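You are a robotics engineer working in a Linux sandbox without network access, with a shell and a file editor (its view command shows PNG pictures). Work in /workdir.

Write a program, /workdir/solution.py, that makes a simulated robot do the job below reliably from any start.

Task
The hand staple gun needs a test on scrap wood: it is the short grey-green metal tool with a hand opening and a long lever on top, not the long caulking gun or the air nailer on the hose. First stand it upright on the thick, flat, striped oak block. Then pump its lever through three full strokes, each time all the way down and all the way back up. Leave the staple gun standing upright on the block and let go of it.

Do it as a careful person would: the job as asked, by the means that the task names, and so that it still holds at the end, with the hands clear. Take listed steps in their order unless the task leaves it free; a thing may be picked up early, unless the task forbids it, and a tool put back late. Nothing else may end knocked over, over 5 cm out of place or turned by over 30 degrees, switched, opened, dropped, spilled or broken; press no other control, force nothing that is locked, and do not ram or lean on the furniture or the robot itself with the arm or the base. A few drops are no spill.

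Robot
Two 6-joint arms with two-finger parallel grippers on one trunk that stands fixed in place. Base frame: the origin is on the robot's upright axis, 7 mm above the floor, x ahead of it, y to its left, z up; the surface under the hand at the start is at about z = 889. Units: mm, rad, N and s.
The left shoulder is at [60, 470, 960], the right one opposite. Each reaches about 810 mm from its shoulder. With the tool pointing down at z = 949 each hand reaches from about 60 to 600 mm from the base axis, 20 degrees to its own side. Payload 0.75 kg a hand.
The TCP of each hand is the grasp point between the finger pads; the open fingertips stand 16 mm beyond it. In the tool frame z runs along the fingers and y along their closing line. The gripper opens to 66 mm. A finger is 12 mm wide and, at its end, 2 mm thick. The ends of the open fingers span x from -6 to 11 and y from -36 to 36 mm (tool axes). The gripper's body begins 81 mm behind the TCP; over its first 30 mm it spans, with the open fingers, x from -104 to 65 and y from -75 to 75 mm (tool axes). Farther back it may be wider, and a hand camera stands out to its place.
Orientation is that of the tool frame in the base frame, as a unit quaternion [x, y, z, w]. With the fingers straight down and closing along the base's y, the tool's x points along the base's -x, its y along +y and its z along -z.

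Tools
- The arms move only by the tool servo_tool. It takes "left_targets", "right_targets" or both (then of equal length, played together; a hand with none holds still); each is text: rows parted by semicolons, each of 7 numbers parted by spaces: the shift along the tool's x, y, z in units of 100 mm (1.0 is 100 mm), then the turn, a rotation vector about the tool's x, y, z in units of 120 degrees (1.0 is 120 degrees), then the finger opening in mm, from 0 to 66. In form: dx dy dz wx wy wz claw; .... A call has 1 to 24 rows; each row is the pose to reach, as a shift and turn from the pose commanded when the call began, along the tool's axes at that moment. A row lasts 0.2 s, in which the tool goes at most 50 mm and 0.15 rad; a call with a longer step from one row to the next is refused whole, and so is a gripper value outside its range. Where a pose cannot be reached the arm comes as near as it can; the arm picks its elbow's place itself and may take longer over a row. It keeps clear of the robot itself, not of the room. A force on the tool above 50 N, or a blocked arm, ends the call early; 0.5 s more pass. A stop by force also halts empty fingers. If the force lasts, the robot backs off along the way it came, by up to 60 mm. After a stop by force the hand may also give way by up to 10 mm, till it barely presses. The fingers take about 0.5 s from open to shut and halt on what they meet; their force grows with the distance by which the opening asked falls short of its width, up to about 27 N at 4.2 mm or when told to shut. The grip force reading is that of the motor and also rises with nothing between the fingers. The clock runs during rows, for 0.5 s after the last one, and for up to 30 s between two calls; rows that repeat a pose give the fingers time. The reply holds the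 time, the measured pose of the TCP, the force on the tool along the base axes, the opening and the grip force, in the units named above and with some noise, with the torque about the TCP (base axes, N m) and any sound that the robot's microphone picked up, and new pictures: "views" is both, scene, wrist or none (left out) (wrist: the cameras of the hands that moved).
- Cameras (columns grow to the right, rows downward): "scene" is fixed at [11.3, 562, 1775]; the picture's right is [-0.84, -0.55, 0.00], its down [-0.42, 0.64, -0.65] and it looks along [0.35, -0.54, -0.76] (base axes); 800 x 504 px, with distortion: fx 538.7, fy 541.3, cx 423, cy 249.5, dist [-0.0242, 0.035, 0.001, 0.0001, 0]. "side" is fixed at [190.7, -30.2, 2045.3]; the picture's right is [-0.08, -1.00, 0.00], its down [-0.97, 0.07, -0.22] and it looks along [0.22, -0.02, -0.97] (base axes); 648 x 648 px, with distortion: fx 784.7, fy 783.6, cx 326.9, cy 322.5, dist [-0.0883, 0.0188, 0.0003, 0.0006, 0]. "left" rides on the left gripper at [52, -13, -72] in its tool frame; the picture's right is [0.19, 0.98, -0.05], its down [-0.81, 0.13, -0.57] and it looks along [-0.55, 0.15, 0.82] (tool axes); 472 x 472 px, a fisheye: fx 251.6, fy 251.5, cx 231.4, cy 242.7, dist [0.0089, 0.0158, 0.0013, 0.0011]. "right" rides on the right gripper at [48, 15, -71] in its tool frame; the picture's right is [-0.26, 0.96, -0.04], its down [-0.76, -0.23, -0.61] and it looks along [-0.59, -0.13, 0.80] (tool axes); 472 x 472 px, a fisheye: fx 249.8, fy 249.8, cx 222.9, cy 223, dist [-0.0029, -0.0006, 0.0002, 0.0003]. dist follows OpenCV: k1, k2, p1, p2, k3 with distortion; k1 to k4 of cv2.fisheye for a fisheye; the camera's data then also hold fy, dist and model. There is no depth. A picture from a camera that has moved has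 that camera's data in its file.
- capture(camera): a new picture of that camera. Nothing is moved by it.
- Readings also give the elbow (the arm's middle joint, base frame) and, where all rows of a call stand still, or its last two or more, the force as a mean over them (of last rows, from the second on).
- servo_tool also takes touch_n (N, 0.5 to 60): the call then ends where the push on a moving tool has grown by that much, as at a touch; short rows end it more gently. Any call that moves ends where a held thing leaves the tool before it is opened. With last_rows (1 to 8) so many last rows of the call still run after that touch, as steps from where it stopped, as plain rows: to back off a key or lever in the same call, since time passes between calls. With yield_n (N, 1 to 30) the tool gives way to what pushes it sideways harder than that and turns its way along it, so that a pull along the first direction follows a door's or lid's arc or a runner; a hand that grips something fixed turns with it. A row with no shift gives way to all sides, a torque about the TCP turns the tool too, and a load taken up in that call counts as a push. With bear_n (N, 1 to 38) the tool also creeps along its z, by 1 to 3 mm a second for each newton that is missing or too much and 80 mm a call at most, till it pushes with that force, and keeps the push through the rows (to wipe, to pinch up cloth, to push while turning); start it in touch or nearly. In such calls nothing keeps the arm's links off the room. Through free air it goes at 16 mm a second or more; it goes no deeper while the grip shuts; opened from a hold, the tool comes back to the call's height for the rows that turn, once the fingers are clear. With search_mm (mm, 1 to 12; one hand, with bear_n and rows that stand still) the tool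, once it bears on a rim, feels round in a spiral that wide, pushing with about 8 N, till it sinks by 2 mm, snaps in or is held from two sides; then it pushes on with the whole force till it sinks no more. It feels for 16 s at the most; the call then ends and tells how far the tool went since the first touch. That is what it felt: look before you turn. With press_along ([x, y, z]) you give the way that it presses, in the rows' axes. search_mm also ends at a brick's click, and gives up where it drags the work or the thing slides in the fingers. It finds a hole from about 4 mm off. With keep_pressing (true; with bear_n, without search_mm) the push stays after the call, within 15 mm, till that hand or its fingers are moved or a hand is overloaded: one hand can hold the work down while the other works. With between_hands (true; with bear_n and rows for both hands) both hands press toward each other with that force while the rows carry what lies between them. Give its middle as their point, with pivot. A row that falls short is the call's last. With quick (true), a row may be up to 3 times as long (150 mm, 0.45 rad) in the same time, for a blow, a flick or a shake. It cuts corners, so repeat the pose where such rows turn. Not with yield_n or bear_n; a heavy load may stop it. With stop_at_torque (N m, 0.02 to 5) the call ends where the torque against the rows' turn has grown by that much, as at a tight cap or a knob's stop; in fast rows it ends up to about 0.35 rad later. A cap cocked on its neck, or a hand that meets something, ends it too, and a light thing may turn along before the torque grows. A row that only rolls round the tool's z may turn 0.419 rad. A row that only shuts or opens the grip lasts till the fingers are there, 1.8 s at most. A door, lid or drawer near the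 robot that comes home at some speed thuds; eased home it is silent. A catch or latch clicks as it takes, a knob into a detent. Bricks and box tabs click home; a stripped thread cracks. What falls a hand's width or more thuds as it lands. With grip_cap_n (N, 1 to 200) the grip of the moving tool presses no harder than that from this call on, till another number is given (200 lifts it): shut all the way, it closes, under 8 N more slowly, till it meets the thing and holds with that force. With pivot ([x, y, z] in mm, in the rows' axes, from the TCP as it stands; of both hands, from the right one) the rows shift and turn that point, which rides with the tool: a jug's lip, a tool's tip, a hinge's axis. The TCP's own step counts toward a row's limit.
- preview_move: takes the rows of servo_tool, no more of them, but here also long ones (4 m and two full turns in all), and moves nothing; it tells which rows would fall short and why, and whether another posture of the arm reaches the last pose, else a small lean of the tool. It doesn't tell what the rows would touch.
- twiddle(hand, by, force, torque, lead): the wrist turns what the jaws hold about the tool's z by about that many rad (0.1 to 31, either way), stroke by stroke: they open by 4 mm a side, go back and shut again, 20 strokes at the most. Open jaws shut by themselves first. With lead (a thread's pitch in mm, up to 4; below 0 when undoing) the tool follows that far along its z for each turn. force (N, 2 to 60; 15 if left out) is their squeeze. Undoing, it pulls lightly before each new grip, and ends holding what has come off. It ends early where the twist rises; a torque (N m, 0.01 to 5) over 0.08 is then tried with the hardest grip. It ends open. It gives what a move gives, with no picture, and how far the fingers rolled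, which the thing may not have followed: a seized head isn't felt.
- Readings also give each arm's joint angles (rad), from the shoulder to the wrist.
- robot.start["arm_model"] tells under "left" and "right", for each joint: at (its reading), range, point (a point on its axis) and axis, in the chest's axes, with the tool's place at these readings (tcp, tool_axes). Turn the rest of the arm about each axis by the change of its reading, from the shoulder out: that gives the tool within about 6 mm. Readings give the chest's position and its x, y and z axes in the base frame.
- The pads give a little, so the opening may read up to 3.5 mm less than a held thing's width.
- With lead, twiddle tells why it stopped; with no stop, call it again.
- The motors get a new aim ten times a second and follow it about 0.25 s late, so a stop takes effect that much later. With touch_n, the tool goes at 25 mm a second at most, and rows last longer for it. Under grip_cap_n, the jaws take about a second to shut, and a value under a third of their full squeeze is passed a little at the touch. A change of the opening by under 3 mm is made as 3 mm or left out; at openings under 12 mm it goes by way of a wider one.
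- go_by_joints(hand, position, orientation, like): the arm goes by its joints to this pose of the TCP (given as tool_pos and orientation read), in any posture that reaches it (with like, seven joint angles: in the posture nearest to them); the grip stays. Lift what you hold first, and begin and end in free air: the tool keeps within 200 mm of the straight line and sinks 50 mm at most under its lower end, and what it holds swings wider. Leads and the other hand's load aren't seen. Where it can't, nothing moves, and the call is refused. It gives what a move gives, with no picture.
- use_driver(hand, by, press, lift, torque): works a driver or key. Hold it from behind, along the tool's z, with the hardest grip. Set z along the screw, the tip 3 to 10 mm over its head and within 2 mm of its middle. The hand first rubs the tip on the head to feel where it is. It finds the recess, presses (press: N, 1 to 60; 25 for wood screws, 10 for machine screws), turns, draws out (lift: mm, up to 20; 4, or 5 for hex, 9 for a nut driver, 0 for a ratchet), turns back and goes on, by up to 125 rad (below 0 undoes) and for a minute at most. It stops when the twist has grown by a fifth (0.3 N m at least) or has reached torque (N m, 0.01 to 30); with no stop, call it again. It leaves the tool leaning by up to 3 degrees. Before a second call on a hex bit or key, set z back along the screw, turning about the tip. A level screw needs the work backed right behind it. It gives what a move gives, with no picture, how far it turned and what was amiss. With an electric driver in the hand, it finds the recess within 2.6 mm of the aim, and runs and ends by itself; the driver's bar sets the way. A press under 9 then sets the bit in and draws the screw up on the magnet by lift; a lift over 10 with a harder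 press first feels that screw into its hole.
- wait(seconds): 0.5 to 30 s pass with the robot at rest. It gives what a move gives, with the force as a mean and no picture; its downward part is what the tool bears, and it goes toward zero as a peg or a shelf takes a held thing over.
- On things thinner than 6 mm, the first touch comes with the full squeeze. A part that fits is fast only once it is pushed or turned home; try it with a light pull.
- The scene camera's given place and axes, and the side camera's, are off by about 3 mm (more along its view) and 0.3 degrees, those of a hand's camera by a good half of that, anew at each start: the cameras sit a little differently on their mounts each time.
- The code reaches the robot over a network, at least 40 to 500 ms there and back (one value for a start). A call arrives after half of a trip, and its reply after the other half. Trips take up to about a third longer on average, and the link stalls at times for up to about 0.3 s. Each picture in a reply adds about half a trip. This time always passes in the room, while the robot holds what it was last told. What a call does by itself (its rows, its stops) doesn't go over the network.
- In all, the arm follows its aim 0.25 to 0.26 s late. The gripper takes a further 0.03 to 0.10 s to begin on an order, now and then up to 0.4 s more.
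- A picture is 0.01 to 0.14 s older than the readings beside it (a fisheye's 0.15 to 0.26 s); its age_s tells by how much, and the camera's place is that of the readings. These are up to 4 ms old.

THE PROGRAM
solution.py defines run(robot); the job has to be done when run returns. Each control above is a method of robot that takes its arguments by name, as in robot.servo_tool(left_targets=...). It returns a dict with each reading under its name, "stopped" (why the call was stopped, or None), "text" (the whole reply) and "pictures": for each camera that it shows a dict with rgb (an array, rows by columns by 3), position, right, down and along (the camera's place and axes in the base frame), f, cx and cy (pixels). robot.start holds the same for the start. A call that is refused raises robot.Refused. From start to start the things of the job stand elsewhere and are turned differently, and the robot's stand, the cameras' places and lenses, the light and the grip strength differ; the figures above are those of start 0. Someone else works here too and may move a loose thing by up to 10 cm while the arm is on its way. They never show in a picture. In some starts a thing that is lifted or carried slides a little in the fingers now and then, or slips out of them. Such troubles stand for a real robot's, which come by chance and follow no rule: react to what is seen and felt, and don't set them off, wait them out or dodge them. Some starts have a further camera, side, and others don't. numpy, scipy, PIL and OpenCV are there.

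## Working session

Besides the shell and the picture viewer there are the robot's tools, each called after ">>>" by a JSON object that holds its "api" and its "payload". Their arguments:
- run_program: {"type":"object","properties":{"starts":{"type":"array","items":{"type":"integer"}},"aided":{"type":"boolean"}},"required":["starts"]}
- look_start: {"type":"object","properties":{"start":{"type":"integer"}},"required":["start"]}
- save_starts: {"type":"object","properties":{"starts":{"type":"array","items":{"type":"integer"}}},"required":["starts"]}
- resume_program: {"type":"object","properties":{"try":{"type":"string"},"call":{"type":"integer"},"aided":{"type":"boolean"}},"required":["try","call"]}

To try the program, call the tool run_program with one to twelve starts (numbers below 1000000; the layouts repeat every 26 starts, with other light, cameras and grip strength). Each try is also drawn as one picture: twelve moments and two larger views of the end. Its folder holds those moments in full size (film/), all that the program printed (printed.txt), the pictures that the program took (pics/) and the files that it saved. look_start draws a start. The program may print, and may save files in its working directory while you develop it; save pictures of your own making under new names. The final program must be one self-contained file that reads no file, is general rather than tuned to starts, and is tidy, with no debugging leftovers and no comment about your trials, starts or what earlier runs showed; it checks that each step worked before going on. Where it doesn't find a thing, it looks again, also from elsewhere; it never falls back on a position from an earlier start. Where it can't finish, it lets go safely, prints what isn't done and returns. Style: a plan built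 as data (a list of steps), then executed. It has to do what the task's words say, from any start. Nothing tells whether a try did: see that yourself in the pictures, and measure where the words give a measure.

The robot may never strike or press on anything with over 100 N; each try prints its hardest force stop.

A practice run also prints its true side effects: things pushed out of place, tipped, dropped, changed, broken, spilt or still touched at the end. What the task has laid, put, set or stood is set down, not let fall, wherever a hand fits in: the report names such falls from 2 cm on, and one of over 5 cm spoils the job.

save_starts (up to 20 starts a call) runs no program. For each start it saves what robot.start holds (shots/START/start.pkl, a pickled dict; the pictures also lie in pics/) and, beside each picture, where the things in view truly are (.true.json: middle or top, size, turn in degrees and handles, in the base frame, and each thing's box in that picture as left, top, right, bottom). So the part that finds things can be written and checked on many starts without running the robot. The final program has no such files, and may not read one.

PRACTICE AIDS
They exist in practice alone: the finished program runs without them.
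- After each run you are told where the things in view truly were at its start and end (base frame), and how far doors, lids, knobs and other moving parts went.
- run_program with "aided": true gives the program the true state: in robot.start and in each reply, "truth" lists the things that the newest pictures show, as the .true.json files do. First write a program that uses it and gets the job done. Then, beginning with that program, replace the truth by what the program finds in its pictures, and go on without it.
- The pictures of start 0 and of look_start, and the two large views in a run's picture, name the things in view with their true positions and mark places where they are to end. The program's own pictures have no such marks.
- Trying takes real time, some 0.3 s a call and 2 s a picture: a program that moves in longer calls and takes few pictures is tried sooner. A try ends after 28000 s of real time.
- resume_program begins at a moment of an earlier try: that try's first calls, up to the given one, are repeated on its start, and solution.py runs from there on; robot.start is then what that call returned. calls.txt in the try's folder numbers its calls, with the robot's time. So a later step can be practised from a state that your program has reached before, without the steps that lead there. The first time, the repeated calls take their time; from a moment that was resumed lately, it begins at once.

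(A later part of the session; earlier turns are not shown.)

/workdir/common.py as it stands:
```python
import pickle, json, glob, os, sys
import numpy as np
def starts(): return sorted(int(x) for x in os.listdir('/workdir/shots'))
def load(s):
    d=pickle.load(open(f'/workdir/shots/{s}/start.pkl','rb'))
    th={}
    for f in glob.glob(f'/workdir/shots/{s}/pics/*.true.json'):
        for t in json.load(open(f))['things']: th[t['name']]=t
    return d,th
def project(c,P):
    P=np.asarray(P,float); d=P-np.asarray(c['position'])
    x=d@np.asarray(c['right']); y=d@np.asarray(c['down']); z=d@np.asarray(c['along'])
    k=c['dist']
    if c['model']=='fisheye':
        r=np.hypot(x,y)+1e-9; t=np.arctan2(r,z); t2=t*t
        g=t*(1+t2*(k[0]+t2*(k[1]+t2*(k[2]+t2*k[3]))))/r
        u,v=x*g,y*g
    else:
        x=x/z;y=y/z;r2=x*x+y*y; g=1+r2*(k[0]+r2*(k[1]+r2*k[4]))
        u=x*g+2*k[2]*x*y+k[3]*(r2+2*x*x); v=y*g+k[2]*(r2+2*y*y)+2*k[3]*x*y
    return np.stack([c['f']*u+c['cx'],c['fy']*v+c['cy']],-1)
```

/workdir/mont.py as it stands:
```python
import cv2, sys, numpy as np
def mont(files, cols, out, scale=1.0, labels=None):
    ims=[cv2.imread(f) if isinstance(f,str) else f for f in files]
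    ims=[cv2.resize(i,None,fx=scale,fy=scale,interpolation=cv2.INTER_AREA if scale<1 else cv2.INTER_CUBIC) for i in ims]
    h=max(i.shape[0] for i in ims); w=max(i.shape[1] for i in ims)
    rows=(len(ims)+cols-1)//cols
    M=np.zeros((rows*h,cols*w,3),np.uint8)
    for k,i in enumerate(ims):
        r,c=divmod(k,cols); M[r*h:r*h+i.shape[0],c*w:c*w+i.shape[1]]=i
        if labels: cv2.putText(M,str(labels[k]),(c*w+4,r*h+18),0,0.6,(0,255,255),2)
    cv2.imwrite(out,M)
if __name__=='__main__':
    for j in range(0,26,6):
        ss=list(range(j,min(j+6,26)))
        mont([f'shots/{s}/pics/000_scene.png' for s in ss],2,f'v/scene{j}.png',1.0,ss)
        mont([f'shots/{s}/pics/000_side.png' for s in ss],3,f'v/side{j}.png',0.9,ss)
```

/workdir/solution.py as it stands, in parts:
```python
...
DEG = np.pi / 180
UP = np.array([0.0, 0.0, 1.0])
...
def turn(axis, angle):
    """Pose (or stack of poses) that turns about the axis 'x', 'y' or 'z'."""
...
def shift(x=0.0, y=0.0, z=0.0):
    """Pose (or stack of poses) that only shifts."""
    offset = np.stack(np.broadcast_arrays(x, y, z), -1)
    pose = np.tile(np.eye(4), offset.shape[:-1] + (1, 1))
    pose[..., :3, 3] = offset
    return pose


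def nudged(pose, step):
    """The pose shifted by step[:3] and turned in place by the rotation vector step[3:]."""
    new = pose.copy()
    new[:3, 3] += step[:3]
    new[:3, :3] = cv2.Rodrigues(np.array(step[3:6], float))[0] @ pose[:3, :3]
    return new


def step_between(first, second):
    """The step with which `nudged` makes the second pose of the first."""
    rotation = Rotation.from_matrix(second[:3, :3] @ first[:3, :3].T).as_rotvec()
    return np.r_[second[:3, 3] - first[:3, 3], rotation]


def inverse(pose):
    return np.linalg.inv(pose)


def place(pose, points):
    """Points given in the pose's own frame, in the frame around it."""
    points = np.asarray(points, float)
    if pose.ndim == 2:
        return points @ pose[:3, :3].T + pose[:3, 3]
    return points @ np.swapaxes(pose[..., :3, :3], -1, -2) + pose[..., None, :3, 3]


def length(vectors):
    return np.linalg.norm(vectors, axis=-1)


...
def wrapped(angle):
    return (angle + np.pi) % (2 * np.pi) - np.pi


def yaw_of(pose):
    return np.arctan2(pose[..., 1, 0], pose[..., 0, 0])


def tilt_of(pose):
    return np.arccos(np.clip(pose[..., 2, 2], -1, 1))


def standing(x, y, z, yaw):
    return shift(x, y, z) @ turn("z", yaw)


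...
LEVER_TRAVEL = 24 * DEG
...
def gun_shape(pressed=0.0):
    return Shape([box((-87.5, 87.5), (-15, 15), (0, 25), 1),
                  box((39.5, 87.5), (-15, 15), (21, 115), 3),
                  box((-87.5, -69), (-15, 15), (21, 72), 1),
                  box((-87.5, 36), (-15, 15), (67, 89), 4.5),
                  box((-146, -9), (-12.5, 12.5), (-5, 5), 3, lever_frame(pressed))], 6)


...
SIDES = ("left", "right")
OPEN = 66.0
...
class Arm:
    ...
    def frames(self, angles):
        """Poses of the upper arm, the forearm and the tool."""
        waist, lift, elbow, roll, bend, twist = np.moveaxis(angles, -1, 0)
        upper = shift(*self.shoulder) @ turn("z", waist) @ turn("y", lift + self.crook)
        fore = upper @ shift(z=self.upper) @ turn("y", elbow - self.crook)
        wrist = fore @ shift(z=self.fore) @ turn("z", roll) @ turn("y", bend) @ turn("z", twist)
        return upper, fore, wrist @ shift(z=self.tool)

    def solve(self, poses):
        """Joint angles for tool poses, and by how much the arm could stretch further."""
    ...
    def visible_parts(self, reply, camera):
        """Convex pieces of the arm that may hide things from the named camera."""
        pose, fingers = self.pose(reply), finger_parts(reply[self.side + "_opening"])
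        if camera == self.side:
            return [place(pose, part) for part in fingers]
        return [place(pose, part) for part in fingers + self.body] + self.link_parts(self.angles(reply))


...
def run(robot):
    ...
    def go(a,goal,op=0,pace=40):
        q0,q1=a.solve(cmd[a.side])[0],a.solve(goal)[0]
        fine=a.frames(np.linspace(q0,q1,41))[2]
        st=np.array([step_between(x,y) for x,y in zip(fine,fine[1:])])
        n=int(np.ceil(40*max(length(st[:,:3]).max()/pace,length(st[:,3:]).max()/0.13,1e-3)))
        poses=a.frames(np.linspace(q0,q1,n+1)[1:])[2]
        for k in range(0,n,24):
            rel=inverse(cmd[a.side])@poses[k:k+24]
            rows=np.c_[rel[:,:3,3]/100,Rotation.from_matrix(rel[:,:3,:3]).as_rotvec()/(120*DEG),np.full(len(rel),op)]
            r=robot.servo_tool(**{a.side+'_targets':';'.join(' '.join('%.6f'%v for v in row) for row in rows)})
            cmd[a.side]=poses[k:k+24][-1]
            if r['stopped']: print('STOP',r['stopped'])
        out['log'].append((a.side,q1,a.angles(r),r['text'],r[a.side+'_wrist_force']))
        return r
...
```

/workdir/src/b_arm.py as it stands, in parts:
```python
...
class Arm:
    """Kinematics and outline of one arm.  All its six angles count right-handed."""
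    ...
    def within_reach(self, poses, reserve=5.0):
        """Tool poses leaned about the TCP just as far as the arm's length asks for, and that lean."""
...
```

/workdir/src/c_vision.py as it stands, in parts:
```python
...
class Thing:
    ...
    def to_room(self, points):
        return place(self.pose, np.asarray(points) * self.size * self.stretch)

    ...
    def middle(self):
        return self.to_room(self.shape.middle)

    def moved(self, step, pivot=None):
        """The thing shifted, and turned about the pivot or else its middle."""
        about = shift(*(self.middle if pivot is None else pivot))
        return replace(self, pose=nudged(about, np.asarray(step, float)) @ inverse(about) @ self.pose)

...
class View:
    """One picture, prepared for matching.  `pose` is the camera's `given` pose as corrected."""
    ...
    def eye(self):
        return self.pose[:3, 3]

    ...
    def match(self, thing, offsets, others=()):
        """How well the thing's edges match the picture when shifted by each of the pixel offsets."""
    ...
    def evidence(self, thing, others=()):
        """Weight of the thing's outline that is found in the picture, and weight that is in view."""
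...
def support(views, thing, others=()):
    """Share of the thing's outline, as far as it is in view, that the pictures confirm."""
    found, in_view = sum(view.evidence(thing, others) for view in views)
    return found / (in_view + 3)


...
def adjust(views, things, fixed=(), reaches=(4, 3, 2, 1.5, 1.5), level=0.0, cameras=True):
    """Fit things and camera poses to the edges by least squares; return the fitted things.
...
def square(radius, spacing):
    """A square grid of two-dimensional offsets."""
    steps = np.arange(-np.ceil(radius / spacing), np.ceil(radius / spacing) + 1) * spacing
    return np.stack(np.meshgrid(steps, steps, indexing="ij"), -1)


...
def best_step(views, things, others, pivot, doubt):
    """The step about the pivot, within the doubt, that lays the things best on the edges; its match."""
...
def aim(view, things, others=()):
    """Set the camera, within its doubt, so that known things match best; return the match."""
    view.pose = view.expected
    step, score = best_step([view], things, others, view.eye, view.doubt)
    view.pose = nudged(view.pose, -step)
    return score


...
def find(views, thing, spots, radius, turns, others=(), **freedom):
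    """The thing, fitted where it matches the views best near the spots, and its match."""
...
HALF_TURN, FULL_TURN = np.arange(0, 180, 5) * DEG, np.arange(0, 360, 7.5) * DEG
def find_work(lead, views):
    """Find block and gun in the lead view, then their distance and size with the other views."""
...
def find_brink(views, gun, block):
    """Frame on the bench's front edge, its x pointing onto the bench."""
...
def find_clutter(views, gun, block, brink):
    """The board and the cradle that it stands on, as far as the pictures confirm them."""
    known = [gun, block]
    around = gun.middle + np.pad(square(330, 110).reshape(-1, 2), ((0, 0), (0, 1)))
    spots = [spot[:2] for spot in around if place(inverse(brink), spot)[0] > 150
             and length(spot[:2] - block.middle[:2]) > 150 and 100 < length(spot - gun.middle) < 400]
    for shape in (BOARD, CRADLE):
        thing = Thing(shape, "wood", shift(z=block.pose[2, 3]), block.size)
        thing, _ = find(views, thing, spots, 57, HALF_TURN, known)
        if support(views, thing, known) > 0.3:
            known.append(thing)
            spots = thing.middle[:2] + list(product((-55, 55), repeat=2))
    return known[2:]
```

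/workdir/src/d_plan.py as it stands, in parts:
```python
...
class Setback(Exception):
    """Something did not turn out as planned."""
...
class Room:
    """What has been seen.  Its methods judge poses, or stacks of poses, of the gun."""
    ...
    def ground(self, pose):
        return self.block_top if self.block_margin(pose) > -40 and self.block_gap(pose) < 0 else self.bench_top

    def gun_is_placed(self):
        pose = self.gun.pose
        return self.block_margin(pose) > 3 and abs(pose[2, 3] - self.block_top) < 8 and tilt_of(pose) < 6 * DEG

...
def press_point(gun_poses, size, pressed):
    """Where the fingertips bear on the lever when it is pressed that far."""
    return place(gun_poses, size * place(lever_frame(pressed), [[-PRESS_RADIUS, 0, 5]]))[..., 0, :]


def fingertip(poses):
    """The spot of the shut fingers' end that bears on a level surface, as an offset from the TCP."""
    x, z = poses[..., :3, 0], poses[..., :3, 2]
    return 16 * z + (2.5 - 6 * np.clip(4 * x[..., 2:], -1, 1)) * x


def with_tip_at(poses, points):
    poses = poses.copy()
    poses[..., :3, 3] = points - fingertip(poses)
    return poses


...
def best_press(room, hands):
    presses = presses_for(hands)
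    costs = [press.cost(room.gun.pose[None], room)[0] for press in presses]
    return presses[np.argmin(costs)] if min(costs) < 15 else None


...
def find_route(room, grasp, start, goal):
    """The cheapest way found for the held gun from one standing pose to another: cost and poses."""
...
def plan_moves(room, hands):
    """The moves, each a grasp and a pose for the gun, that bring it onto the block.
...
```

```bash
cd /workdir && sed -i 's/spots = thing.middle\[:2\] + list(product((-55, 55), repeat=2))/spots = thing.middle[:2] + square(80, 80).reshape(-1, 2)/' src/c_vision.py && cat > src/e_act.py <<'E'


# ---------------------------------------------------------------- moving

class Hand(Arm):
    """Moves one arm.  Goals are true poses: the arm's sag and the error of its readings are made up for."""

    def __init__(self, rig, side):
        super().__init__(rig.reply, side)
        self.rig, self.opening, self.skew = rig, OPEN, np.eye(4)
        self.command = self.read
        upright = shift(*self.read[:3, 3] + 2 * UP) @ turn("y", np.pi)
        if length(step_between(self.read, upright)[3:]) < 2 * DEG:
            self.command = upright

    @property
    def read(self):
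        return self.pose(self.rig.reply)

    @property
    def actual(self):
        return self.read @ self.skew

    @property
    def gap(self):
        return self.rig.reply[self.side + "_opening"]

    def lowest(self, poses):
        return place(poses, self.hull)[..., 2].min(-1)

    def drive(self, commands, pace):
        """Run through commanded poses at up to `pace` mm a row."""
        poses, previous = [], self.command
        for command in commands:
            step = step_between(previous, command)
            count = int(max(length(step[:3]) / pace, length(step[3:]) / min(pace / 130, 0.12))) + 1
            poses += [nudged(previous, step * (k + 1) / count) for k in range(count)]
            previous = command
        poses = self.within_reach(np.array(poses))[0]
        for first in range(0, len(poses), 24):
            part = poses[first:first + 24]
            steps = inverse(self.command) @ part
            rows = np.c_[steps[:, :3, 3] / 100, Rotation.from_matrix(steps[:, :3, :3]).as_rotvec() / (120 * DEG),
                         np.full(len(part), self.opening)]
            text = "; ".join(" ".join(f"{value:.6f}" for value in row) for row in rows)
            reply = self.rig.call("servo_tool", **{self.side + "_targets": text})
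            self.command = self.read if reply["stopped"] or "out of reach" in reply["text"] else part[-1]
            if self.command is not part[-1] and not np.array_equal(self.command, part[-1]):
                raise Setback(f"the {self.side} arm was stopped: {reply['stopped'] or 'out of reach'}")

    def follow(self, goals, pace=15):
        lead = step_between(self.read, self.command)
        commands = np.array([nudged(goal @ inverse(self.skew), lead) for goal in goals])
        self.drive(self.within_reach(commands)[0], pace)

    def settle(self, goal, tolerance=2.0):
        """Go to the goal and correct until the readings agree with it."""
        overshoot = np.zeros(3)
        for _ in range(9):
            before = self.actual[:3, 3]
            self.follow([shift(*overshoot) @ goal])
            miss = goal[:3, 3] - self.actual[:3, 3]
            if length(miss) < tolerance:
                return
            if length(self.command[:3, 3] - self.read[:3, 3] - 15 * UP) > 42:
                break
            stuck = length(self.actual[:3, 3] - before) < 0.3 * length(miss)
            overshoot = stuck * np.clip(miss, -3, 3)
        if length(miss) > tolerance + 4:
            raise Setback(f"the {self.side} hand is held up")

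    def swing(self, goal):
        """Go through free air by the joints, no lower than the two ends of the way."""
        ends = self.within_reach(np.array([self.command, shift(z=8) @ goal @ inverse(self.skew)]))[0]
        poses = self.frames(np.linspace(*self.solve(ends), 13))[2]
        sag = np.linspace(*self.lowest(ends), len(poses)) - self.lowest(poses)
        self.drive(self.within_reach(shift(z=np.maximum(sag, 0)) @ poses)[0][1:], 40)

    def raised(self, pose, height):
        """The pose moved up until all of the hand is above that height."""
        for _ in range(3):
            pose = shift(z=max(height - self.lowest(self.within_reach(pose, 12.0)[0]), 0)) @ pose
        return self.within_reach(pose, 12.0)[0]

    def rise(self, height):
        goal = self.raised(self.actual, height)
        if goal[2, 3] > self.actual[2, 3] + 3:
            self.follow([shift(z=min(goal[2, 3] - self.actual[2, 3], 25)) @ self.actual])
            self.follow([goal], 25)

    def set_fingers(self, opening):
        if opening != self.opening:
            self.opening = opening
            self.drive([self.command] * 3, 10)


class Rig:
    """The robot with its latest readings, its hands and its cameras."""

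    def __init__(self, robot):
        self.robot, self.reply = robot, robot.start
        self.hands = {side: Hand(self, side) for side in SIDES}
        self.fixed_cameras = [name for name in robot.start["pictures"] if name not in SIDES]
        self.last_views = {}

    def call(self, control, **arguments):
        try:
            self.reply = getattr(self.robot, control)(**arguments)
        except self.robot.Refused as refusal:
            raise Setback(f"{control} was refused: {refusal}") from refusal
        return self.reply

    def views(self, cameras):
        """New pictures.  Each camera is expected to be off its given pose as it was the last time."""
        self.call("wait", seconds=0.5)
        views = []
        for name in cameras:
            parts = [part for hand in self.hands.values() for part in hand.visible_parts(self.reply, name)]
            view = View(name, self.robot.capture(camera=name)["pictures"][name], parts)
            if name in self.last_views:
                last = self.last_views[name]
                travel = length(step_between(last.given, view.given) / np.repeat([300, 1], 3))
                view.pose = view.expected = view.given @ inverse(last.given) @ last.pose
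                view.doubt *= 0.1 if travel < 0.003 else min(0.45 + travel, 1)
            views.append(view)
        return views

    def learn(self, views):
        """Keep the cameras' fitted poses; a hand is off its readings as its camera is."""
        for view in views:
            self.last_views[view.name] = view
            if view.on_hand:
                hand = self.hands[view.name]
                hand.skew = inverse(hand.read) @ view.pose @ inverse(view.given) @ hand.read


# ---------------------------------------------------------------- the job

STROKES = 3
ATTEMPTS = 9
# Where the hands look from: x, sideways distance, z, heading toward the middle, pitch.
OUTLOOKS = [(310, 390, 1300, 40 * DEG, 34 * DEG), (400, 260, 1330, 10 * DEG, 42 * DEG),
            (290, 520, 1340, 25 * DEG, 20 * DEG)]


def outlook(hand, number=0):
    x, y, z, heading, pitch = OUTLOOKS[number]
    sign = np.sign(hand.shoulder[1])
    return standing(x, sign * y, z, -sign * heading) @ turn("y", np.pi - pitch)


def folded(hand):
    return shift(*hand.shoulder + [190, 0, 300]) @ turn("y", np.pi)


class Job:
    def __init__(self, robot):
        self.rig = Rig(robot)
        self.hands = list(self.rig.hands.values())
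        self.room = None
        self.busy = None                # the hand that is at work, away from its outlook
        self.hold = None                # while it holds the gun: its tool's pose in the gun's frame
        self.strokes = 0

    # ------------------------------------------------ looking

    def survey(self):
        """Find everything afresh, from one outlook after another."""
        for number in range(len(OUTLOOKS)):
            views = self.rig.views(self.rig.fixed_cameras)
            for hand in self.hands:
                hand.swing(outlook(hand, number))
            views += self.rig.views(SIDES)
            for lead in views:
                gun, block = find_work(lead, views)
                if min(support(views, gun, [block]), support(views, block, [gun])) > 0.6:
                    brink = find_brink(views, gun, block)
                    self.room = Room(gun, block, find_clutter(views, gun, block, brink), brink)
                    self.rig.learn(views)
                    for hand in self.hands * (number > 0):
                        hand.swing(outlook(hand))
                    return
            for hand in self.hands:
                hand.swing(folded(hand))
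        raise Setback("the staple gun and the oak block were not both found")

    def look(self, loaded=False):
        """Update the room and the hands' errors.  `loaded`: a hand holds or presses the gun."""
        room, views = self.room, self.rig.views([*self.rig.fixed_cameras, *SIDES])
        gun, block = replace(room.gun, loose=loaded), room.block
        if self.hold is None:
            set_cameras(views, [gun, block, *room.clutter])
        else:
            gun = replace(gun, pose=self.busy.actual @ inverse(self.hold))
            set_cameras(views, [block, *room.clutter], [gun])
            own = next(view for view in views if view.name == self.busy.side)
            correction = own.pose @ inverse(own.expected)
            gun, pivot = replace(gun, pose=correction @ gun.pose), (correction @ self.busy.actual)[:3, 3]
            gun = gun.moved(best_step(views, [gun], [block], pivot, np.repeat([3, 4 * DEG], 3))[0], pivot)
        gun, block = adjust(views, [gun, block], room.clutter)
        if support(views, block, [gun]) < 0.6:
            block = find(views, block, block.middle[:2] + square(80, 80).reshape(-1, 2), 45, HALF_TURN)[0]
            set_cameras(views, [gun, block, *room.clutter])
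            gun, block = adjust(views, [gun, block], room.clutter)
        if not loaded and support(views, gun, [block]) < 0.6:
            spots = gun.middle[:2] + square(80, 80).reshape(-1, 2)
            gun = find(views, gun, spots, 45, FULL_TURN, [block])[0]
            set_cameras(views, [gun, block, *room.clutter])
            gun, block = adjust(views, [gun, block], room.clutter)
        self.views = views
        if min(support(views, gun, [block]), support(views, block, [gun])) < 0.45:
            raise Setback("the staple gun or the block is not where it was")
        room.gun, room.block = gun, block
        self.rig.learn(views)

    def assume_standing(self):
        pose = self.room.gun.pose
        self.room.gun = replace(self.room.gun, shape=gun_shape(),
                                pose=standing(*pose[:2, 3], self.room.ground(pose), yaw_of(pose)))

    # ------------------------------------------------ steps

    @property
    def safe_height(self):
        return self.room.gun.pose[2, 3] + GUN_TOP * self.room.size + 30

    def come_above(self, hand, pose):
        if self.busy is not hand:
            self.withdraw()
        self.busy = hand
        hand.rise(self.safe_height)
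        hand.set_fingers(OPEN)
        hand.swing(hand.raised(pose, self.safe_height))

    def withdraw(self):
        if self.busy:
            self.busy.rise(self.safe_height)
            self.busy.set_fingers(OPEN)
            self.busy.swing(outlook(self.busy))
            self.busy = None

    def take(self, grasp):
        hand, room = grasp.hand, self.room
        planned = room.gun.pose
        self.come_above(hand, planned @ grasp.pose)
        for height in (40, 0):
            self.look()
            if length(step_between(planned, room.gun.pose) * np.repeat([1, 90], 3)) > 22:
                raise Setback("the staple gun has been moved")
            hand.settle(shift(z=height) @ room.gun.pose @ grasp.pose, 2 + height / 20)
        hand.set_fingers(0)
        self.hold = inverse(room.gun.pose) @ hand.actual
        self.check_grip()

    def check_grip(self):
        if not 15 < self.busy.gap < 40:
            self.hold = None
            raise Setback("the staple gun is not in the hand")

    def see_hold(self):
        """How the hand would hold the gun if it hung level, and how far its lowest corner droops."""
        self.check_grip()
        self.look(loaded=True)
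        seen = inverse(self.room.gun.pose) @ self.busy.actual
        droop = step_between(self.first_hold, seen)[4]
        self.hold, level = seen, nudged(seen, [0, 0, 0, 0, -droop, 0])
        return level, -place(level @ inverse(seen), FOOTPRINT * self.room.size)[:, 2].min()

    def carry(self, grasp, goal):
        hand, room, start = grasp.hand, self.room, self.room.gun.pose
        self.first_hold, hold, droop = self.hold, self.hold, 0
        if grasp.balanced:
            hand.settle(shift(z=CARRY_HEIGHT) @ hand.actual, 3)
            hold, droop = self.see_hold()
        cost, poses = find_route(room, grasp, start, goal)
        if cost > 40:
            raise Setback("there is no clear way for the staple gun")
        for leg in np.array_split(shift(z=droop) @ poses @ hold, len(poses) // 3 + 1):
            hand.follow(leg)
            if hand.actual[2, 3] < leg[-1][2, 3] - 4:
                hand.settle(leg[-1], 4)
            self.check_grip()

    def set_down(self, goal):
        hand = self.busy
        hold, droop = self.see_hold()
        tool = goal @ hold
        hand.settle(shift(z=droop + 8) @ tool, 3)
        self.lower(tool)
        self.look(loaded=True)
        pose = self.room.gun.pose
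        if abs(pose[2, 3] - goal[2, 3]) > 10 or tilt_of(pose) > 10 * DEG:
            raise Setback("the staple gun does not stand")
        self.let_go()
        self.look()

    def lower(self, tool):
        """Lower the held gun until the ground bears it."""
        hand, heights = self.busy, [self.busy.actual[2, 3]]
        for _ in range(30):
            above = heights[-1] - tool[2, 3]
            patience = 3 if above < 4 else 6
            if above < -4 or len(heights) > patience and heights[-1 - patience] - heights[-1] < 2:
                return
            hand.follow([shift(z=above - max(5, above / 2)) @ tool], 6)
            heights.append(hand.actual[2, 3])

    def let_go(self):
        self.busy.set_fingers(OPEN)
        self.hold = None
        self.assume_standing()
        self.busy.rise(self.safe_height)

    def reach_lever(self):
        room = self.room
        self.press = best_press(room, self.hands) if room.gun_is_placed() else None
        if self.press is None:
            raise Setback("the staple gun does not stand well on the block")
        hand = self.press.hand
        self.come_above(hand, self.press.pose(room.gun.pose, room.size))
        self.look()
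        hand.set_fingers(0)
        hand.settle(shift(z=22) @ self.press.pose(room.gun.pose, room.size), 3)
        self.look()

    def stroke(self):
        """Press the lever down to its stop and let it come all the way back up."""
        room, press, hand = self.room, self.press, self.press.hand
        if not room.gun_is_placed():
            raise Setback("the staple gun no longer stands on the block")
        stand = room.gun.pose
        angles = np.linspace(LEVER_TRAVEL, 0, 9)
        arc = np.array([press_point(stand, room.size, angle) for angle in angles])
        top = press.pose(stand, room.size)
        hand.settle(shift(z=7) @ top)
        way, heights = [hand.command], [(hand.actual[:3, 3] + fingertip(hand.actual))[2]]
        while hand.read[2, 3] - hand.command[2, 3] < 95:
            near_stop = heights[-1] < arc[0, 2] + 8
            if near_stop and heights[-2] - heights[-1] < 0.7:
                break
            aim_at = [np.interp(heights[-1] - 5, arc[:, 2], column) for column in arc.T[:2]]
            hand.follow([with_tip_at(top, np.r_[aim_at, heights[-1] - (7 if near_stop else 12)])], 8)
            way.append(hand.command)
            heights.append((hand.actual[:3, 3] + fingertip(hand.actual))[2])
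        room.gun = replace(room.gun, shape=gun_shape(LEVER_TRAVEL))
        self.look(loaded=True)
        hand.drive(way[::-1], 15)
        hand.settle(shift(z=22) @ top, 4)
        self.assume_standing()
        self.look()
        self.strokes += 1

    def finish(self):
        self.withdraw()
        self.look()
        for hand in self.hands:
            hand.swing(folded(hand))
        if not self.room.gun_is_placed():
            raise Setback("the staple gun no longer stands on the block")

    # ------------------------------------------------ the plan

    def plan(self):
        """What is left to do, as a list of (step, arguments)."""
        steps = []
        if not (self.room.gun_is_placed() and (self.strokes == STROKES or best_press(self.room, self.hands))):
            for grasp, goal in plan_moves(self.room, self.hands):
                steps += [(self.take, [grasp]), (self.carry, [grasp, goal]), (self.set_down, [goal])]
        if self.strokes < STROKES:
            steps += [(self.reach_lever, [])] + [(self.stroke, [])] * (STROKES - self.strokes)
        return steps + [(self.finish, [])]


def set_cameras(views, things, others=()):
    for view in views:
        if view.on_hand:
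            aim(view, things, others)


def run(robot):
    job = Job(robot)
    try:
        job.survey()
        for step, arguments in job.plan():
            step(*arguments)
    except Setback as setback:
        print("Not done:", setback)
E
cat > exp/hooks.py <<'E'


# ---- development hooks
import pickle as _pk, time as _time, traceback as _tb
np.set_printoptions(suppress=True,precision=1,linewidth=250)
_run=run; _T={}; _N=[0]; _LOG=[]; _OUT=[None]
def _log(*a):
    print(_N[0],*a,file=_OUT[0],flush=True)
def _gname(g): return '%s%s x%d p%d%s'%(g.hand.side[0].upper(),'lift' if g.balanced else 'slide',g.pose[0,3],round(np.arcsin(g.pose[0,2])/DEG),'f' if g.pose[1,1]<0 else '')
def _tr():
    g=_T.get('staple gun'); l=_T.get('staple gun lever',{})
    return '' if not g else '| T %s y%.1f t%s lev %s'%(np.array(g['centre']),g['yaw'],g.get('tilt',0),l.get('now'))
class _Rec:
    def __init__(s,r): s.r=r; s.start=r.start; s.Refused=r.Refused; s.note('start',{},r.start)
    def note(s,n,k,rep):
        for t in rep.get('truth',[]): _T[t['name']]=t
        _LOG.append((n,k,{**rep,'pictures':{c:{a:b for a,b in p.items() if a!='rgb'} for c,p in rep.get('pictures',{}).items()}}))
    def __getattr__(s,n):
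        def f(**k):
            rep=getattr(s.r,n)(**k); _N[0]+=1; s.note(n,k,rep); return rep
        return f
def _wrap(cls,name,before=None,after=None):
    old=getattr(cls,name)
    def new(self,*a,**k):
        if before: before(self,*a,**k)
        try: r=old(self,*a,**k)
        except Setback as e:
            if not hasattr(e,'seen'): e.seen=1; _log('!! SETBACK in',name,e)
            raise
        finally:
            if after: after(self,*a,**k)
        return r
    new.__name__=name; setattr(cls,name,new)
_D=[1,1,1,DEG,DEG,DEG]
def _adrive(h,*a,**k): _log('    mv',h.side[0],h.actual[:3,3],'lead',step_between(h.read,h.command)/_D,'F',np.array(h.rig.reply[h.side+'_wrist_force']),'gap',h.gap,_tr())
def _alook(j,*a,**k):
    r=j.room
    if r is None: return
    V=list(j.rig.last_views.values()); g=r.gun; o=''
    if 'staple gun' in _T:
        t=_T['staple gun']; o='err %s %.1f'%(g.to_room([0,0,57.5])-t['centre'],wrapped(yaw_of(g.pose)-t['yaw']*DEG)/DEG)
    _log('  look',g.pose[:3,3],'y%.1f r%.1f p%.1f'%(yaw_of(g.pose)/DEG,g.pose[2,1]/DEG,-g.pose[2,0]/DEG),o,'sup',' '.join('%s%.2f/%d'%(v.name[:2],support([v],g,[r.block]),v.evidence(g,[r.block])[1]) for v in V),'blk %.2f'%support(V,r.block,[g]),'skew',step_between(j.busy.read,j.busy.actual)/_D if j.busy else '',_tr())
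_wrap(Hand,'drive',after=_adrive)
for _n in ('look','survey'): _wrap(Job,_n,after=_alook)
for _n in ('take','carry','set_down','reach_lever','stroke','finish','withdraw','let_go','lower','recover','nudge','stand_up','search'):
    if hasattr(Job,_n): _wrap(Job,_n,before=lambda j,*a,_n=_n,**k:_log('STEP',_n,*[_gname(x) if isinstance(x,Grasp) else np.r_[x[:3,3],yaw_of(x)/DEG] if isinstance(x,np.ndarray) and x.shape==(4,4) else '' for x in a],'cpu %.0f'%_time.process_time()))
def run(robot):
    _OUT[0]=_OUT[0] or open('log.txt','w')
    try: _run(_Rec(robot))
    except Exception: _log(_tb.format_exc()); raise
    finally:
        if not hasattr(robot,'replay'): _pk.dump(_LOG,open('rec.pkl','wb'))
E
cat > build.sh <<'E'
#!/bin/sh
# ./build.sh -> dev build with hooks ; ./build.sh final -> clean
cd /workdir; if [ "$1" = final ]; then cat src/*.py > solution.py; else cat src/*.py exp/hooks.py $1 > solution.py; fi; python -c "import ast;ast.parse(open('solution.py').read())"
E
chmod +x build.sh; ./build.sh
```

```text
(no output)
```

>>> {"api": "run_program", "payload": {"starts": [0,1,8,19], "aided": true}}

```text
start 0: the program ran to its end; ended at 72 s after 39 calls; force stops 0; side effects: stapler lever is still touched; picture: runs/008_start0/film.png
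truly, at the start (base frame, mm): staple gun middle [532.0, 109.0, 949.0], turned -119.0 degrees; oak worktop offcut middle [404.0, -225.0, 909.0], turned 81.0 degrees; staple gun lever middle [547.0, 134.0, 1030.0], turned to -0.0 degrees (shut 0.0, open 24.0); caulking gun rod middle [427.0, 613.0, 916.0], slid to 0.0 (shut 0.0, open 142.0); caulking gun middle [632.0, 473.0, 911.0], turned 45.0 degrees; caulking gun trigger middle [573.0, 567.0, 908.0], turned to -0.0 degrees (shut 0.0, open 24.0); nailer magazine middle [614.0, -429.0, 931.0], slid to 0.0 (shut 0.0, open 116.0); nailer magazine catch middle [649.0, -500.0, 931.0], slid to -0.0 (shut 0.0, open 3.0); nailer safety nose middle [593.0, -286.0, 920.0], slid to -0.0 (shut 0.0, open 8.0)
truly, at the end (base frame, mm): staple gun middle [522.0, 81.0, 949.0], turned -119.0 degrees; oak worktop offcut middle [404.0, -225.0, 909.0], turned 81.0 degrees; staple gun lever middle [536.0, 107.0, 1030.0], turned to -0.0 degrees (shut 0.0, open 24.0); plywood shelf middle [730.0, 68.0, 951.0], turned -96.0 degrees; shelf cradle middle [719.0, 89.0, 919.0], turned -138.0 degrees; marking bench drawer middle [526.0, 4.0, 693.0], slid to 0.0 (shut 0.0, open 337.0); nozzle cap middle [723.0, 308.0, 917.0], turned 45.0 degrees; nailer safety nose middle [593.0, -286.0, 920.0], slid to -0.0 (shut 0.0, open 8.0); caulking gun middle [632.0, 473.0, 911.0], turned 45.0 degrees
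truly, parts that move: staple gun lever turns from 0 (shut) to 24 (open) degrees: -0 at the start, -0 to -0 on the way, -0 at the end; caulking gun rod slides from 0 (shut) to 142 (open) mm: 0 at the start, 0 to 0 on the way, 0 at the end; caulking gun trigger turns from 0 (shut) to 24 (open) degrees: -0 at the start, -0 to -0 on the way, -0 at the end; nailer magazine slides from 0 (shut) to 116 (open) mm: 0 at the start, 0 to 0 on the way, 0 at the end; nailer magazine catch slides from 0 (shut) to 3 (open) mm: -0 at the start, -0 to -0 on the way, -0 at the end; nailer safety nose slides from 0 (shut) to 8 (open) mm: -0 at the start, -0 to -0 on the way, -0 at the end; nailer trigger slides from 0 (shut) to 7 (open) mm: -0 at the start, -0 to -0 on the way, -0 at the end; marking bench drawer slides from 0 (shut) to 337 (open) mm: 0 at the start, 0 to 0 on the way, 0 at the end
Not done: the right hand is held up

start 1: the program ran to its end; ended at 109 s after 84 calls; force stops 1, the hardest at 50 N; side effects: stapler lever is still touched; picture: runs/008_start1/film.png
truly, at the start (base frame, mm): staple gun middle [521.0, 59.0, 942.0], turned -42.0 degrees; oak worktop offcut middle [548.0, -226.0, 902.0], turned 4.0 degrees; staple gun lever middle [500.0, 78.0, 1020.0], turned to -0.0 degrees (shut 0.0, open 24.0); caulking gun middle [627.0, 492.0, 904.0], turned 9.0 degrees; nozzle cap middle [606.0, 309.0, 910.0], turned 9.0 degrees; caulking gun rod middle [543.0, 721.0, 909.0], slid to 0.0 (shut 0.0, open 139.0)
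truly, at the end (base frame, mm): staple gun middle [481.0, 103.0, 942.0], turned -53.0 degrees; oak worktop offcut middle [548.0, -226.0, 902.0], turned 4.0 degrees; staple gun lever middle [464.0, 126.0, 1020.0], turned to -0.0 degrees (shut 0.0, open 24.0); nozzle cap middle [606.0, 309.0, 910.0], turned 9.0 degrees; shelf cradle middle [762.0, 138.0, 912.0], turned -79.0 degrees; marking bench drawer middle [575.0, 18.0, 691.0], slid to 26.5 (shut 0.0, open 330.0); plywood shelf middle [815.0, 98.0, 943.0], turned -50.0 degrees; nailer safety nose middle [706.0, -253.0, 913.0], slid to -0.0 (shut 0.0, open 8.0); caulking gun middle [627.0, 492.0, 904.0], turned 9.0 degrees
truly, parts that move: staple gun lever turns from 0 (shut) to 24 (open) degrees: -0 at the start, -0 to 3.8 on the way, -0 at the end; caulking gun rod slides from 0 (shut) to 139 (open) mm: 0 at the start, 0 to 0 on the way, 0 at the end; marking bench drawer slides from 0 (shut) to 330 (open) mm: 26.5 at the start, 26.5 to 26.5 on the way, 26.5 at the end; nailer safety nose slides from 0 (shut) to 8 (open) mm: -0 at the start, -0 to -0 on the way, -0 at the end
Not done: the left arm was stopped: stopped in row 1 (left hand): the force on the tool passed its limit at 50 N (the readings are from after the stop); the commanded pose is now the measured one

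start 8: the program ran to its end; ended at 161 s after 130 calls; force stops 1, the hardest at 50 N; side effects: stapler lever is still touched; picture: runs/008_start8/film.png
truly, at the start (base frame, mm): staple gun middle [575.0, 177.0, 879.0], turned 133.0 degrees; oak worktop offcut middle [487.0, -166.0, 842.0], turned -115.0 degrees; staple gun lever middle [593.0, 158.0, 953.0], turned to -0.0 degrees (shut 0.0, open 24.0)
truly, at the end (base frame, mm): staple gun middle [492.0, -147.0, 916.0], turned 101.0 degrees; oak worktop offcut middle [487.0, -166.0, 842.0], turned -115.0 degrees; staple gun lever middle [498.0, -176.0, 970.0], turned to 15.2 degrees (shut 0.0, open 24.0); nailer safety nose middle [671.0, -210.0, 853.0], slid to -0.0 (shut 0.0, open 8.0); nailer magazine middle [702.0, -338.0, 862.0], slid to 0.0 (shut 0.0, open 106.0); nailer trigger middle [766.0, -268.0, 853.0], slid to -0.0 (shut 0.0, open 7.0); brad nailer middle [763.0, -304.0, 853.0], turned -178.0 degrees; nailer magazine catch middle [739.0, -400.0, 862.0], slid to -0.0 (shut 0.0, open 3.0); air coupler collar middle [795.0, -417.0, 853.0], slid to -0.0 (shut 0.0, open 6.0); air hose coupler middle [795.0, -430.0, 853.0], turned 104.0 degrees; plywood shelf middle [715.0, 110.0, 881.0], turned -137.0 degrees; samples bench drawer middle [545.0, -450.0, 645.0], slid to 36.9 (shut 0.0, open 308.0); marking bench drawer middle [588.0, 49.0, 645.0], slid to 0.0 (shut 0.0, open 308.0)
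truly, parts that move: staple gun lever turns from 0 (shut) to 24 (open) degrees: -0 at the start, -0 to 23.5 on the way, 15.2 at the end; marking bench drawer slides from 0 (shut) to 308 (open) mm: 0 at the start, 0 to 0 on the way, 0 at the end; caulking gun trigger turns from 0 (shut) to 24 (open) degrees: -0 at the start, -0 to -0 on the way, -0 at the end; nailer safety nose slides from 0 (shut) to 8 (open) mm: -0 at the start, -0 to -0 on the way, -0 at the end; caulking gun rod slides from 0 (shut) to 130 (open) mm: 0 at the start, 0 to 0 on the way, 0 at the end; nailer trigger slides from 0 (shut) to 7 (open) mm: -0 at the start, -0 to -0 on the way, -0 at the end; nailer magazine slides from 0 (shut) to 106 (open) mm: 0 at the start, 0 to 0 on the way, 0 at the end; nailer magazine catch slides from 0 (shut) to 3 (open) mm: -0 at the start, -0 to -0 on the way, -0 at the end
Not done: the right arm was stopped: stopped in row 2 (right hand): the force on the tool passed its limit at 50 N (the readings are from after the stop); the commanded pose is now the measured one

start 19: the program ran to its end; ended at 69 s after 35 calls; force stops 1, the hardest at 50 N; side effects: stapler lever is still touched; picture: runs/008_start19/film.png
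truly, at the start (base frame, mm): staple gun middle [538.0, 74.0, 862.0], turned -11.0 degrees; oak worktop offcut middle [448.0, -239.0, 825.0], turned -105.0 degrees; staple gun lever middle [513.0, 79.0, 935.0], turned to -0.0 degrees (shut 0.0, open 24.0); nailer safety nose middle [601.0, -210.0, 836.0], slid to -0.0 (shut 0.0, open 8.0); nailer magazine middle [620.0, -340.0, 845.0], slid to 0.0 (shut 0.0, open 105.0)
truly, at the end (base frame, mm): staple gun middle [517.0, 87.0, 862.0], turned 8.0 degrees; oak worktop offcut middle [448.0, -239.0, 825.0], turned -105.0 degrees; staple gun lever middle [491.0, 81.0, 935.0], turned to -0.0 degrees (shut 0.0, open 24.0); plywood shelf middle [729.0, 109.0, 864.0], turned -96.0 degrees; shelf cradle middle [729.0, 109.0, 835.0], turned -96.0 degrees; nozzle cap middle [584.0, 337.0, 833.0], turned -8.0 degrees; marking bench drawer middle [544.0, 52.0, 630.0], slid to 0.0 (shut 0.0, open 304.0); nailer safety nose middle [601.0, -210.0, 836.0], slid to -0.0 (shut 0.0, open 8.0); nailer trigger middle [690.0, -277.0, 836.0], slid to -0.0 (shut 0.0, open 7.0); brad nailer middle [683.0, -312.0, 836.0], turned 176.0 degrees; nailer magazine middle [620.0, -340.0, 845.0], slid to 0.0 (shut 0.0, open 105.0)
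truly, parts that move: staple gun lever turns from 0 (shut) to 24 (open) degrees: -0 at the start, -0 to -0 on the way, -0 at the end; nailer safety nose slides from 0 (shut) to 8 (open) mm: -0 at the start, -0 to -0 on the way, -0 at the end; nailer magazine slides from 0 (shut) to 105 (open) mm: 0 at the start, 0 to 0 on the way, 0 at the end; marking bench drawer slides from 0 (shut) to 304 (open) mm: 0 at the start, 0 to 0 on the way, 0 at the end; nailer trigger slides from 0 (shut) to 7 (open) mm: -0 at the start, -0 to -0 on the way, -0 at the end
Not done: the left arm was stopped: stopped in row 4 (left hand): the force on the tool passed its limit at 50 N (the readings are from after the stop); the commanded pose is now the measured one
```

```bash
cd /workdir && cat > lg.sh <<'E'
#!/bin/sh
sed -E 's/ +/ /g; s/\[ /[/g; s/ \]/]/g; s/\.([] ])/\1/g' /workdir/runs/$1/log.txt
E
chmod +x lg.sh; ./lg.sh 008_start0 | tail -22; ./lg.sh 008_start19 | tail -9
```

```text
8 STEP take Rlift x20 p-56 cpu 34
8 STEP withdraw cpu 34
10 mv r [528.4 92.3 1158.9] lead [-3.8 0.6 9.8 1.1 -0.3 0.1] F [-15.7 -17.3 -4.3] gap 66.1 | T [532 109 949] y-119.0 t0 lev -0.0
15 look [534.3 109.9 886] y-119.6 r-0.0 p0.0 err [2.3 0.9 -2.5] -0.6 sup sc0.86/49 si0.82/34 le0.87/77 ri0.85/100 blk 0.90 skew [-1.9 -2.7 -7.6 -1.2 -0.3 0.4] | T [532 109 949] y-119.0 t0 lev -0.0
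16 mv r [520.4 94.1 1044.5] lead [0.1 -1.2 9.3 1.1 -0.3 0.2] F [-23.3 -22.9 -6.4] gap 66.1 | T [532 109 949] y-119.0 t0 lev -0.0
17 mv r [524.5 91.3 1044.8] lead [-0 0 9.2 1.1 -1 0] F [-14.6 -14.5 -2.7] gap 66.1 | T [532 109 949] y-119.0 t0 lev -0.0
22 look [534 109.5 886] y-119.4 r-0.0 p0.0 err [2 0.5 -2.5] -0.4 sup sc0.89/40 si0.84/33 le0.89/70 ri0.76/96 blk 0.90 skew [-1.7 -2.6 -5.2 -1.3 -0.4 0.9] | T [532 109 949] y-119.0 t0 lev -0.0
23 mv r [526.5 92.5 979.3] lead [-2.3 -0.7 34.9 2 -1.7 0.1] F [26 26.2 2.6] gap 66.1 | T [532 109 949] y-119.0 t0 lev -0.0
24 mv r [525.5 92.4 998.4] lead [-3.6 -1 41.3 2.8 -2.1 0.1] F [-3.7 -3.9 -7.7] gap 66.1 | T [532 109 949] y-119.0 t0 lev -0.0
25 mv r [525.2 92.8 1004.9] lead [-4.6 -1.8 41.2 2.8 -2.2 -0] F [15.2 15.2 -3.1] gap 66.1 | T [532 109 949] y-119.0 t0 lev -0.0
26 mv r [525.4 92.7 1005] lead [-4.8 -1.7 41.1 2.8 -2.2 -0] F [15 16.3 0.5] gap 24.6 | T [532 109 949] y-119.0 t0 lev -0.0
26 STEP carry Rlift x20 p-56 [407.3 -213.1 925.7 -135.1] cpu 35
27 mv r [523.7 91 1014.9] lead [-3.1 -0 43.2 3.4 -2.5 -0.1] F [-16.8 -17.7 -14.8] gap 24.6 | T [531 107 959] y-119.0 t0 lev -0.0
28 mv r [525.6 91.3 1020.4] lead [-3.3 1.4 39.8 3.6 -2.3 0.2] F [-20.8 -23.9 -14.5] gap 24.6 | T [534 108 965] y-120.0 t1 lev -0.0
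29 mv r [525.8 92.7 1024.1] lead [-3.7 1.5 32.6 2.8 -1.9 0.5] F [-5 -5.3 -4.2] gap 24.6 | T [534 110 969] y-120.0 t1 lev -0.0
30 mv r [524 93.2 1019.8] lead [-2.3 1 29.8 2.7 -1.8 0.2] F [-26.6 -28.5 -14.7] gap 24.6 | T [531 110 964] y-119.0 t1 lev -0.0
31 mv r [524.6 93.4 1019.7] lead [-1.5 0.3 27.1 2.4 -1.6 -0] F [-10.3 -10.5 -6.2] gap 24.6 | T [532 111 964] y-119.0 t1 lev -0.0
36 look [531.3 111 901.6] y-120.8 r-0.7 p-1.0 err [-0.5 1.6 -0.8] -1.8 sup sc0.82/39 si0.70/31 le0.85/63 ri0.75/65 blk 0.91 skew [-1.6 -4.6 -2.6 -1.5 0.3 1.5] | T [533 110 963] y-119.0 t1 lev -0.0
37 mv r [514.9 68 1007.2] lead [-1.4 -4.7 39.5 2.5 -2.4 -0.1] F [24.2 24.5 0.2] gap 24.6 | T [521 88 949] y-119.0 t0 lev -0.0
38 mv r [515.6 63.8 1007.2] lead [-1.6 -5.7 51.4 2.9 -3.2 0.1] F [23.7 24.8 -5.1] gap 24.6 | T [522 83 949] y-119.0 t0 lev -0.0
39 mv r [515.3 61.7 1007.5] lead [-1.4 -4.7 63.1 3.9 -4.1 0.1] F [4.5 6.2 -14.1] gap 24.6 | T [522 81 949] y-119.0 t0 lev -0.0
39 !! SETBACK in carry the right hand is held up
24 STEP carry Llift x-6 p16f [444.7 31.2 803.3 -108] cpu 38
25 mv l [527.3 76.4 919.5] lead [1.7 -3.5 11 -0.8 -1.4 -0.2] F [-26.3 23.3 -11.5] gap 23.7 | T [536 75 863] y-11.0 t0 lev -0.0
26 mv l [530.6 73.3 930.7] lead [2.3 -2.1 13.7 -0.9 -1.9 -0.2] F [-27 24.8 -12.1] gap 23.7 | T [540 72 874] y-11.0 t0 lev -0.0
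31 look [537.7 70.9 814.3] y-10.2 r-0.6 p-1.0 err [-3.1 -0.4 -5.1] 0.8 sup sc0.84/111 si0.71/25 le0.75/92 ri0.77/41 blk 0.95 skew [-5.8 4.7 -2.2 0.6 1.6 -3.3] | T [540 72 874] y-11.0 t0 lev -0.0
32 mv l [516.8 82 922.8] lead [-0.4 -1.7 29.4 -1.7 -2.4 0.1] F [18.6 -17.3 -4.5] gap 23.7 | T [527 83 862] y1.0 t1 lev -0.0
33 mv l [512.2 83.9 923.3] lead [1.4 -3.3 44.2 -2.9 -3.6 0] F [36 -34.8 -2.8] gap 23.7 | T [523 85 862] y2.0 t2 lev -0.0
34 mv l [513.9 81.9 934] lead [1.5 -2.8 48.1 -3.4 -4 -0] F [35 -33.7 -4.6] gap 23.7 | T [525 82 873] y2.0 t1 lev -0.0
35 !! SETBACK in drive the left arm was stopped: stopped in row 4 (left hand): the force on the tool passed its limit at 50 N (the readings are from after the stop); the commanded pose is now the measured one
35 mv l [506.3 84.5 923.1] lead [0 0 0 0 0 0] F [-6.5 5.9 -4.1] gap 23.7 | T [517 87 862] y9.0 t2 lev -0.0
```

```bash
cd /workdir && cat > t_w.py <<'E'
from dev import *
import re
np.set_printoptions(precision=1)
for run_,side,lo,hi in (('008_start0','right',9,40),('008_start19','left',9,36)):
    L=pickle.load(open(f'runs/{run_}/rec.pkl','rb')); d=L[0][2]; a=Arm(d,side); C=shift(*a.pose(d)[:3,3]+2*UP)@turn('y',np.pi); t=0
    for i,(n,k,r) in enumerate(L):
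        nr=0
        if side+'_targets' in k:
            rows=k[side+'_targets'].split(';'); nr=len(rows); row=np.array(rows[-1].split(),float); C=C@nudged(np.eye(4),np.r_[row[:3]*100,row[3:6]*120*DEG])
        if lo<=i<hi and n!='capture':
            q=a.angles(r); J=np.array([step_between(a.frames(q)[2],a.frames(q+e*1e-4)[2])/1e-4 for e in np.eye(6)])
            tau=J[:,:3]@r[side+'_wrist_force']/1000+J[:,3:]@r[side+'_torque']
            x=[l for l in r['text'].split('\n') if not re.match(r'(left|right|chest|time)[_ ](tool_pos|orient|wrist_f|torque|opening|grip_f|joint|elbow|position|axes|s)',l)]
            print(i,n[:4],nr,'dt%.1f'%(r['time_s']-t),'q',q[[1,2,4]]/DEG,'lag',(a.solve(C)-q)/DEG,'tau',tau[:5],*[l[:150] for l in x])
        t=r.get('time_s',t)
E
python t_w.py | sed -E 's/ +/ /g'
```

```text
Traceback (most recent call last):
  File "/workdir/t_w.py", line 5, in <module>
    L=pickle.load(open(f'runs/{run_}/rec.pkl','rb')); d=L[0][2]; a=Arm(d,side); C=shift(*a.pose(d)[:3,3]+2*UP)@turn('y',np.pi); t=0
                  ~~~~^^^^^^^^^^^^^^^^^^^^^^^^^^^^^
FileNotFoundError: [Errno 2] No such file or directory: 'runs/008_start0/rec.pkl'
```

```bash
cd /workdir && sed -i "s/if not hasattr(robot,'replay'): /if type(robot).__name__!='Replay': /" exp/hooks.py && ./build.sh
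```

```text
(no output)
```

>>> {"api": "run_program", "payload": {"starts": [0], "aided": true}}

```text
start 0: the program ran to its end; ended at 74 s after 44 calls; force stops 0; side effects: stapler lever is still touched; picture: runs/009_start0/film.png
truly, at the start (base frame, mm): staple gun middle [532.0, 109.0, 949.0], turned -119.0 degrees; oak worktop offcut middle [404.0, -225.0, 909.0], turned 81.0 degrees; staple gun lever middle [547.0, 134.0, 1030.0], turned to -0.0 degrees (shut 0.0, open 24.0); caulking gun rod middle [427.0, 613.0, 916.0], slid to 0.0 (shut 0.0, open 142.0); caulking gun middle [632.0, 473.0, 911.0], turned 45.0 degrees; caulking gun trigger middle [573.0, 567.0, 908.0], turned to -0.0 degrees (shut 0.0, open 24.0); nailer magazine middle [614.0, -429.0, 931.0], slid to 0.0 (shut 0.0, open 116.0); nailer magazine catch middle [649.0, -500.0, 931.0], slid to -0.0 (shut 0.0, open 3.0); nailer safety nose middle [593.0, -286.0, 920.0], slid to -0.0 (shut 0.0, open 8.0)
truly, at the end (base frame, mm): staple gun middle [523.0, 85.0, 949.0], turned -120.0 degrees; oak worktop offcut middle [404.0, -225.0, 909.0], turned 81.0 degrees; staple gun lever middle [538.0, 109.0, 1030.0], turned to -0.0 degrees (shut 0.0, open 24.0); plywood shelf middle [730.0, 68.0, 951.0], turned -96.0 degrees; shelf cradle middle [719.0, 89.0, 919.0], turned -138.0 degrees; marking bench drawer middle [526.0, 4.0, 693.0], slid to 0.0 (shut 0.0, open 337.0); nozzle cap middle [723.0, 308.0, 917.0], turned 45.0 degrees; nailer safety nose middle [593.0, -286.0, 920.0], slid to -0.0 (shut 0.0, open 8.0); caulking gun middle [632.0, 473.0, 911.0], turned 45.0 degrees
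truly, parts that move: staple gun lever turns from 0 (shut) to 24 (open) degrees: -0 at the start, -0 to -0 on the way, -0 at the end; caulking gun rod slides from 0 (shut) to 142 (open) mm: 0 at the start, 0 to 0 on the way, 0 at the end; caulking gun trigger turns from 0 (shut) to 24 (open) degrees: -0 at the start, -0 to -0 on the way, -0 at the end; nailer magazine slides from 0 (shut) to 116 (open) mm: 0 at the start, 0 to 0 on the way, 0 at the end; nailer magazine catch slides from 0 (shut) to 3 (open) mm: -0 at the start, -0 to -0 on the way, -0 at the end; nailer safety nose slides from 0 (shut) to 8 (open) mm: -0 at the start, -0 to -0 on the way, -0 at the end; nailer trigger slides from 0 (shut) to 7 (open) mm: -0 at the start, -0 to -0 on the way, -0 at the end; marking bench drawer slides from 0 (shut) to 337 (open) mm: 0 at the start, 0 to 0 on the way, 0 at the end
Not done: the right hand is held up
```

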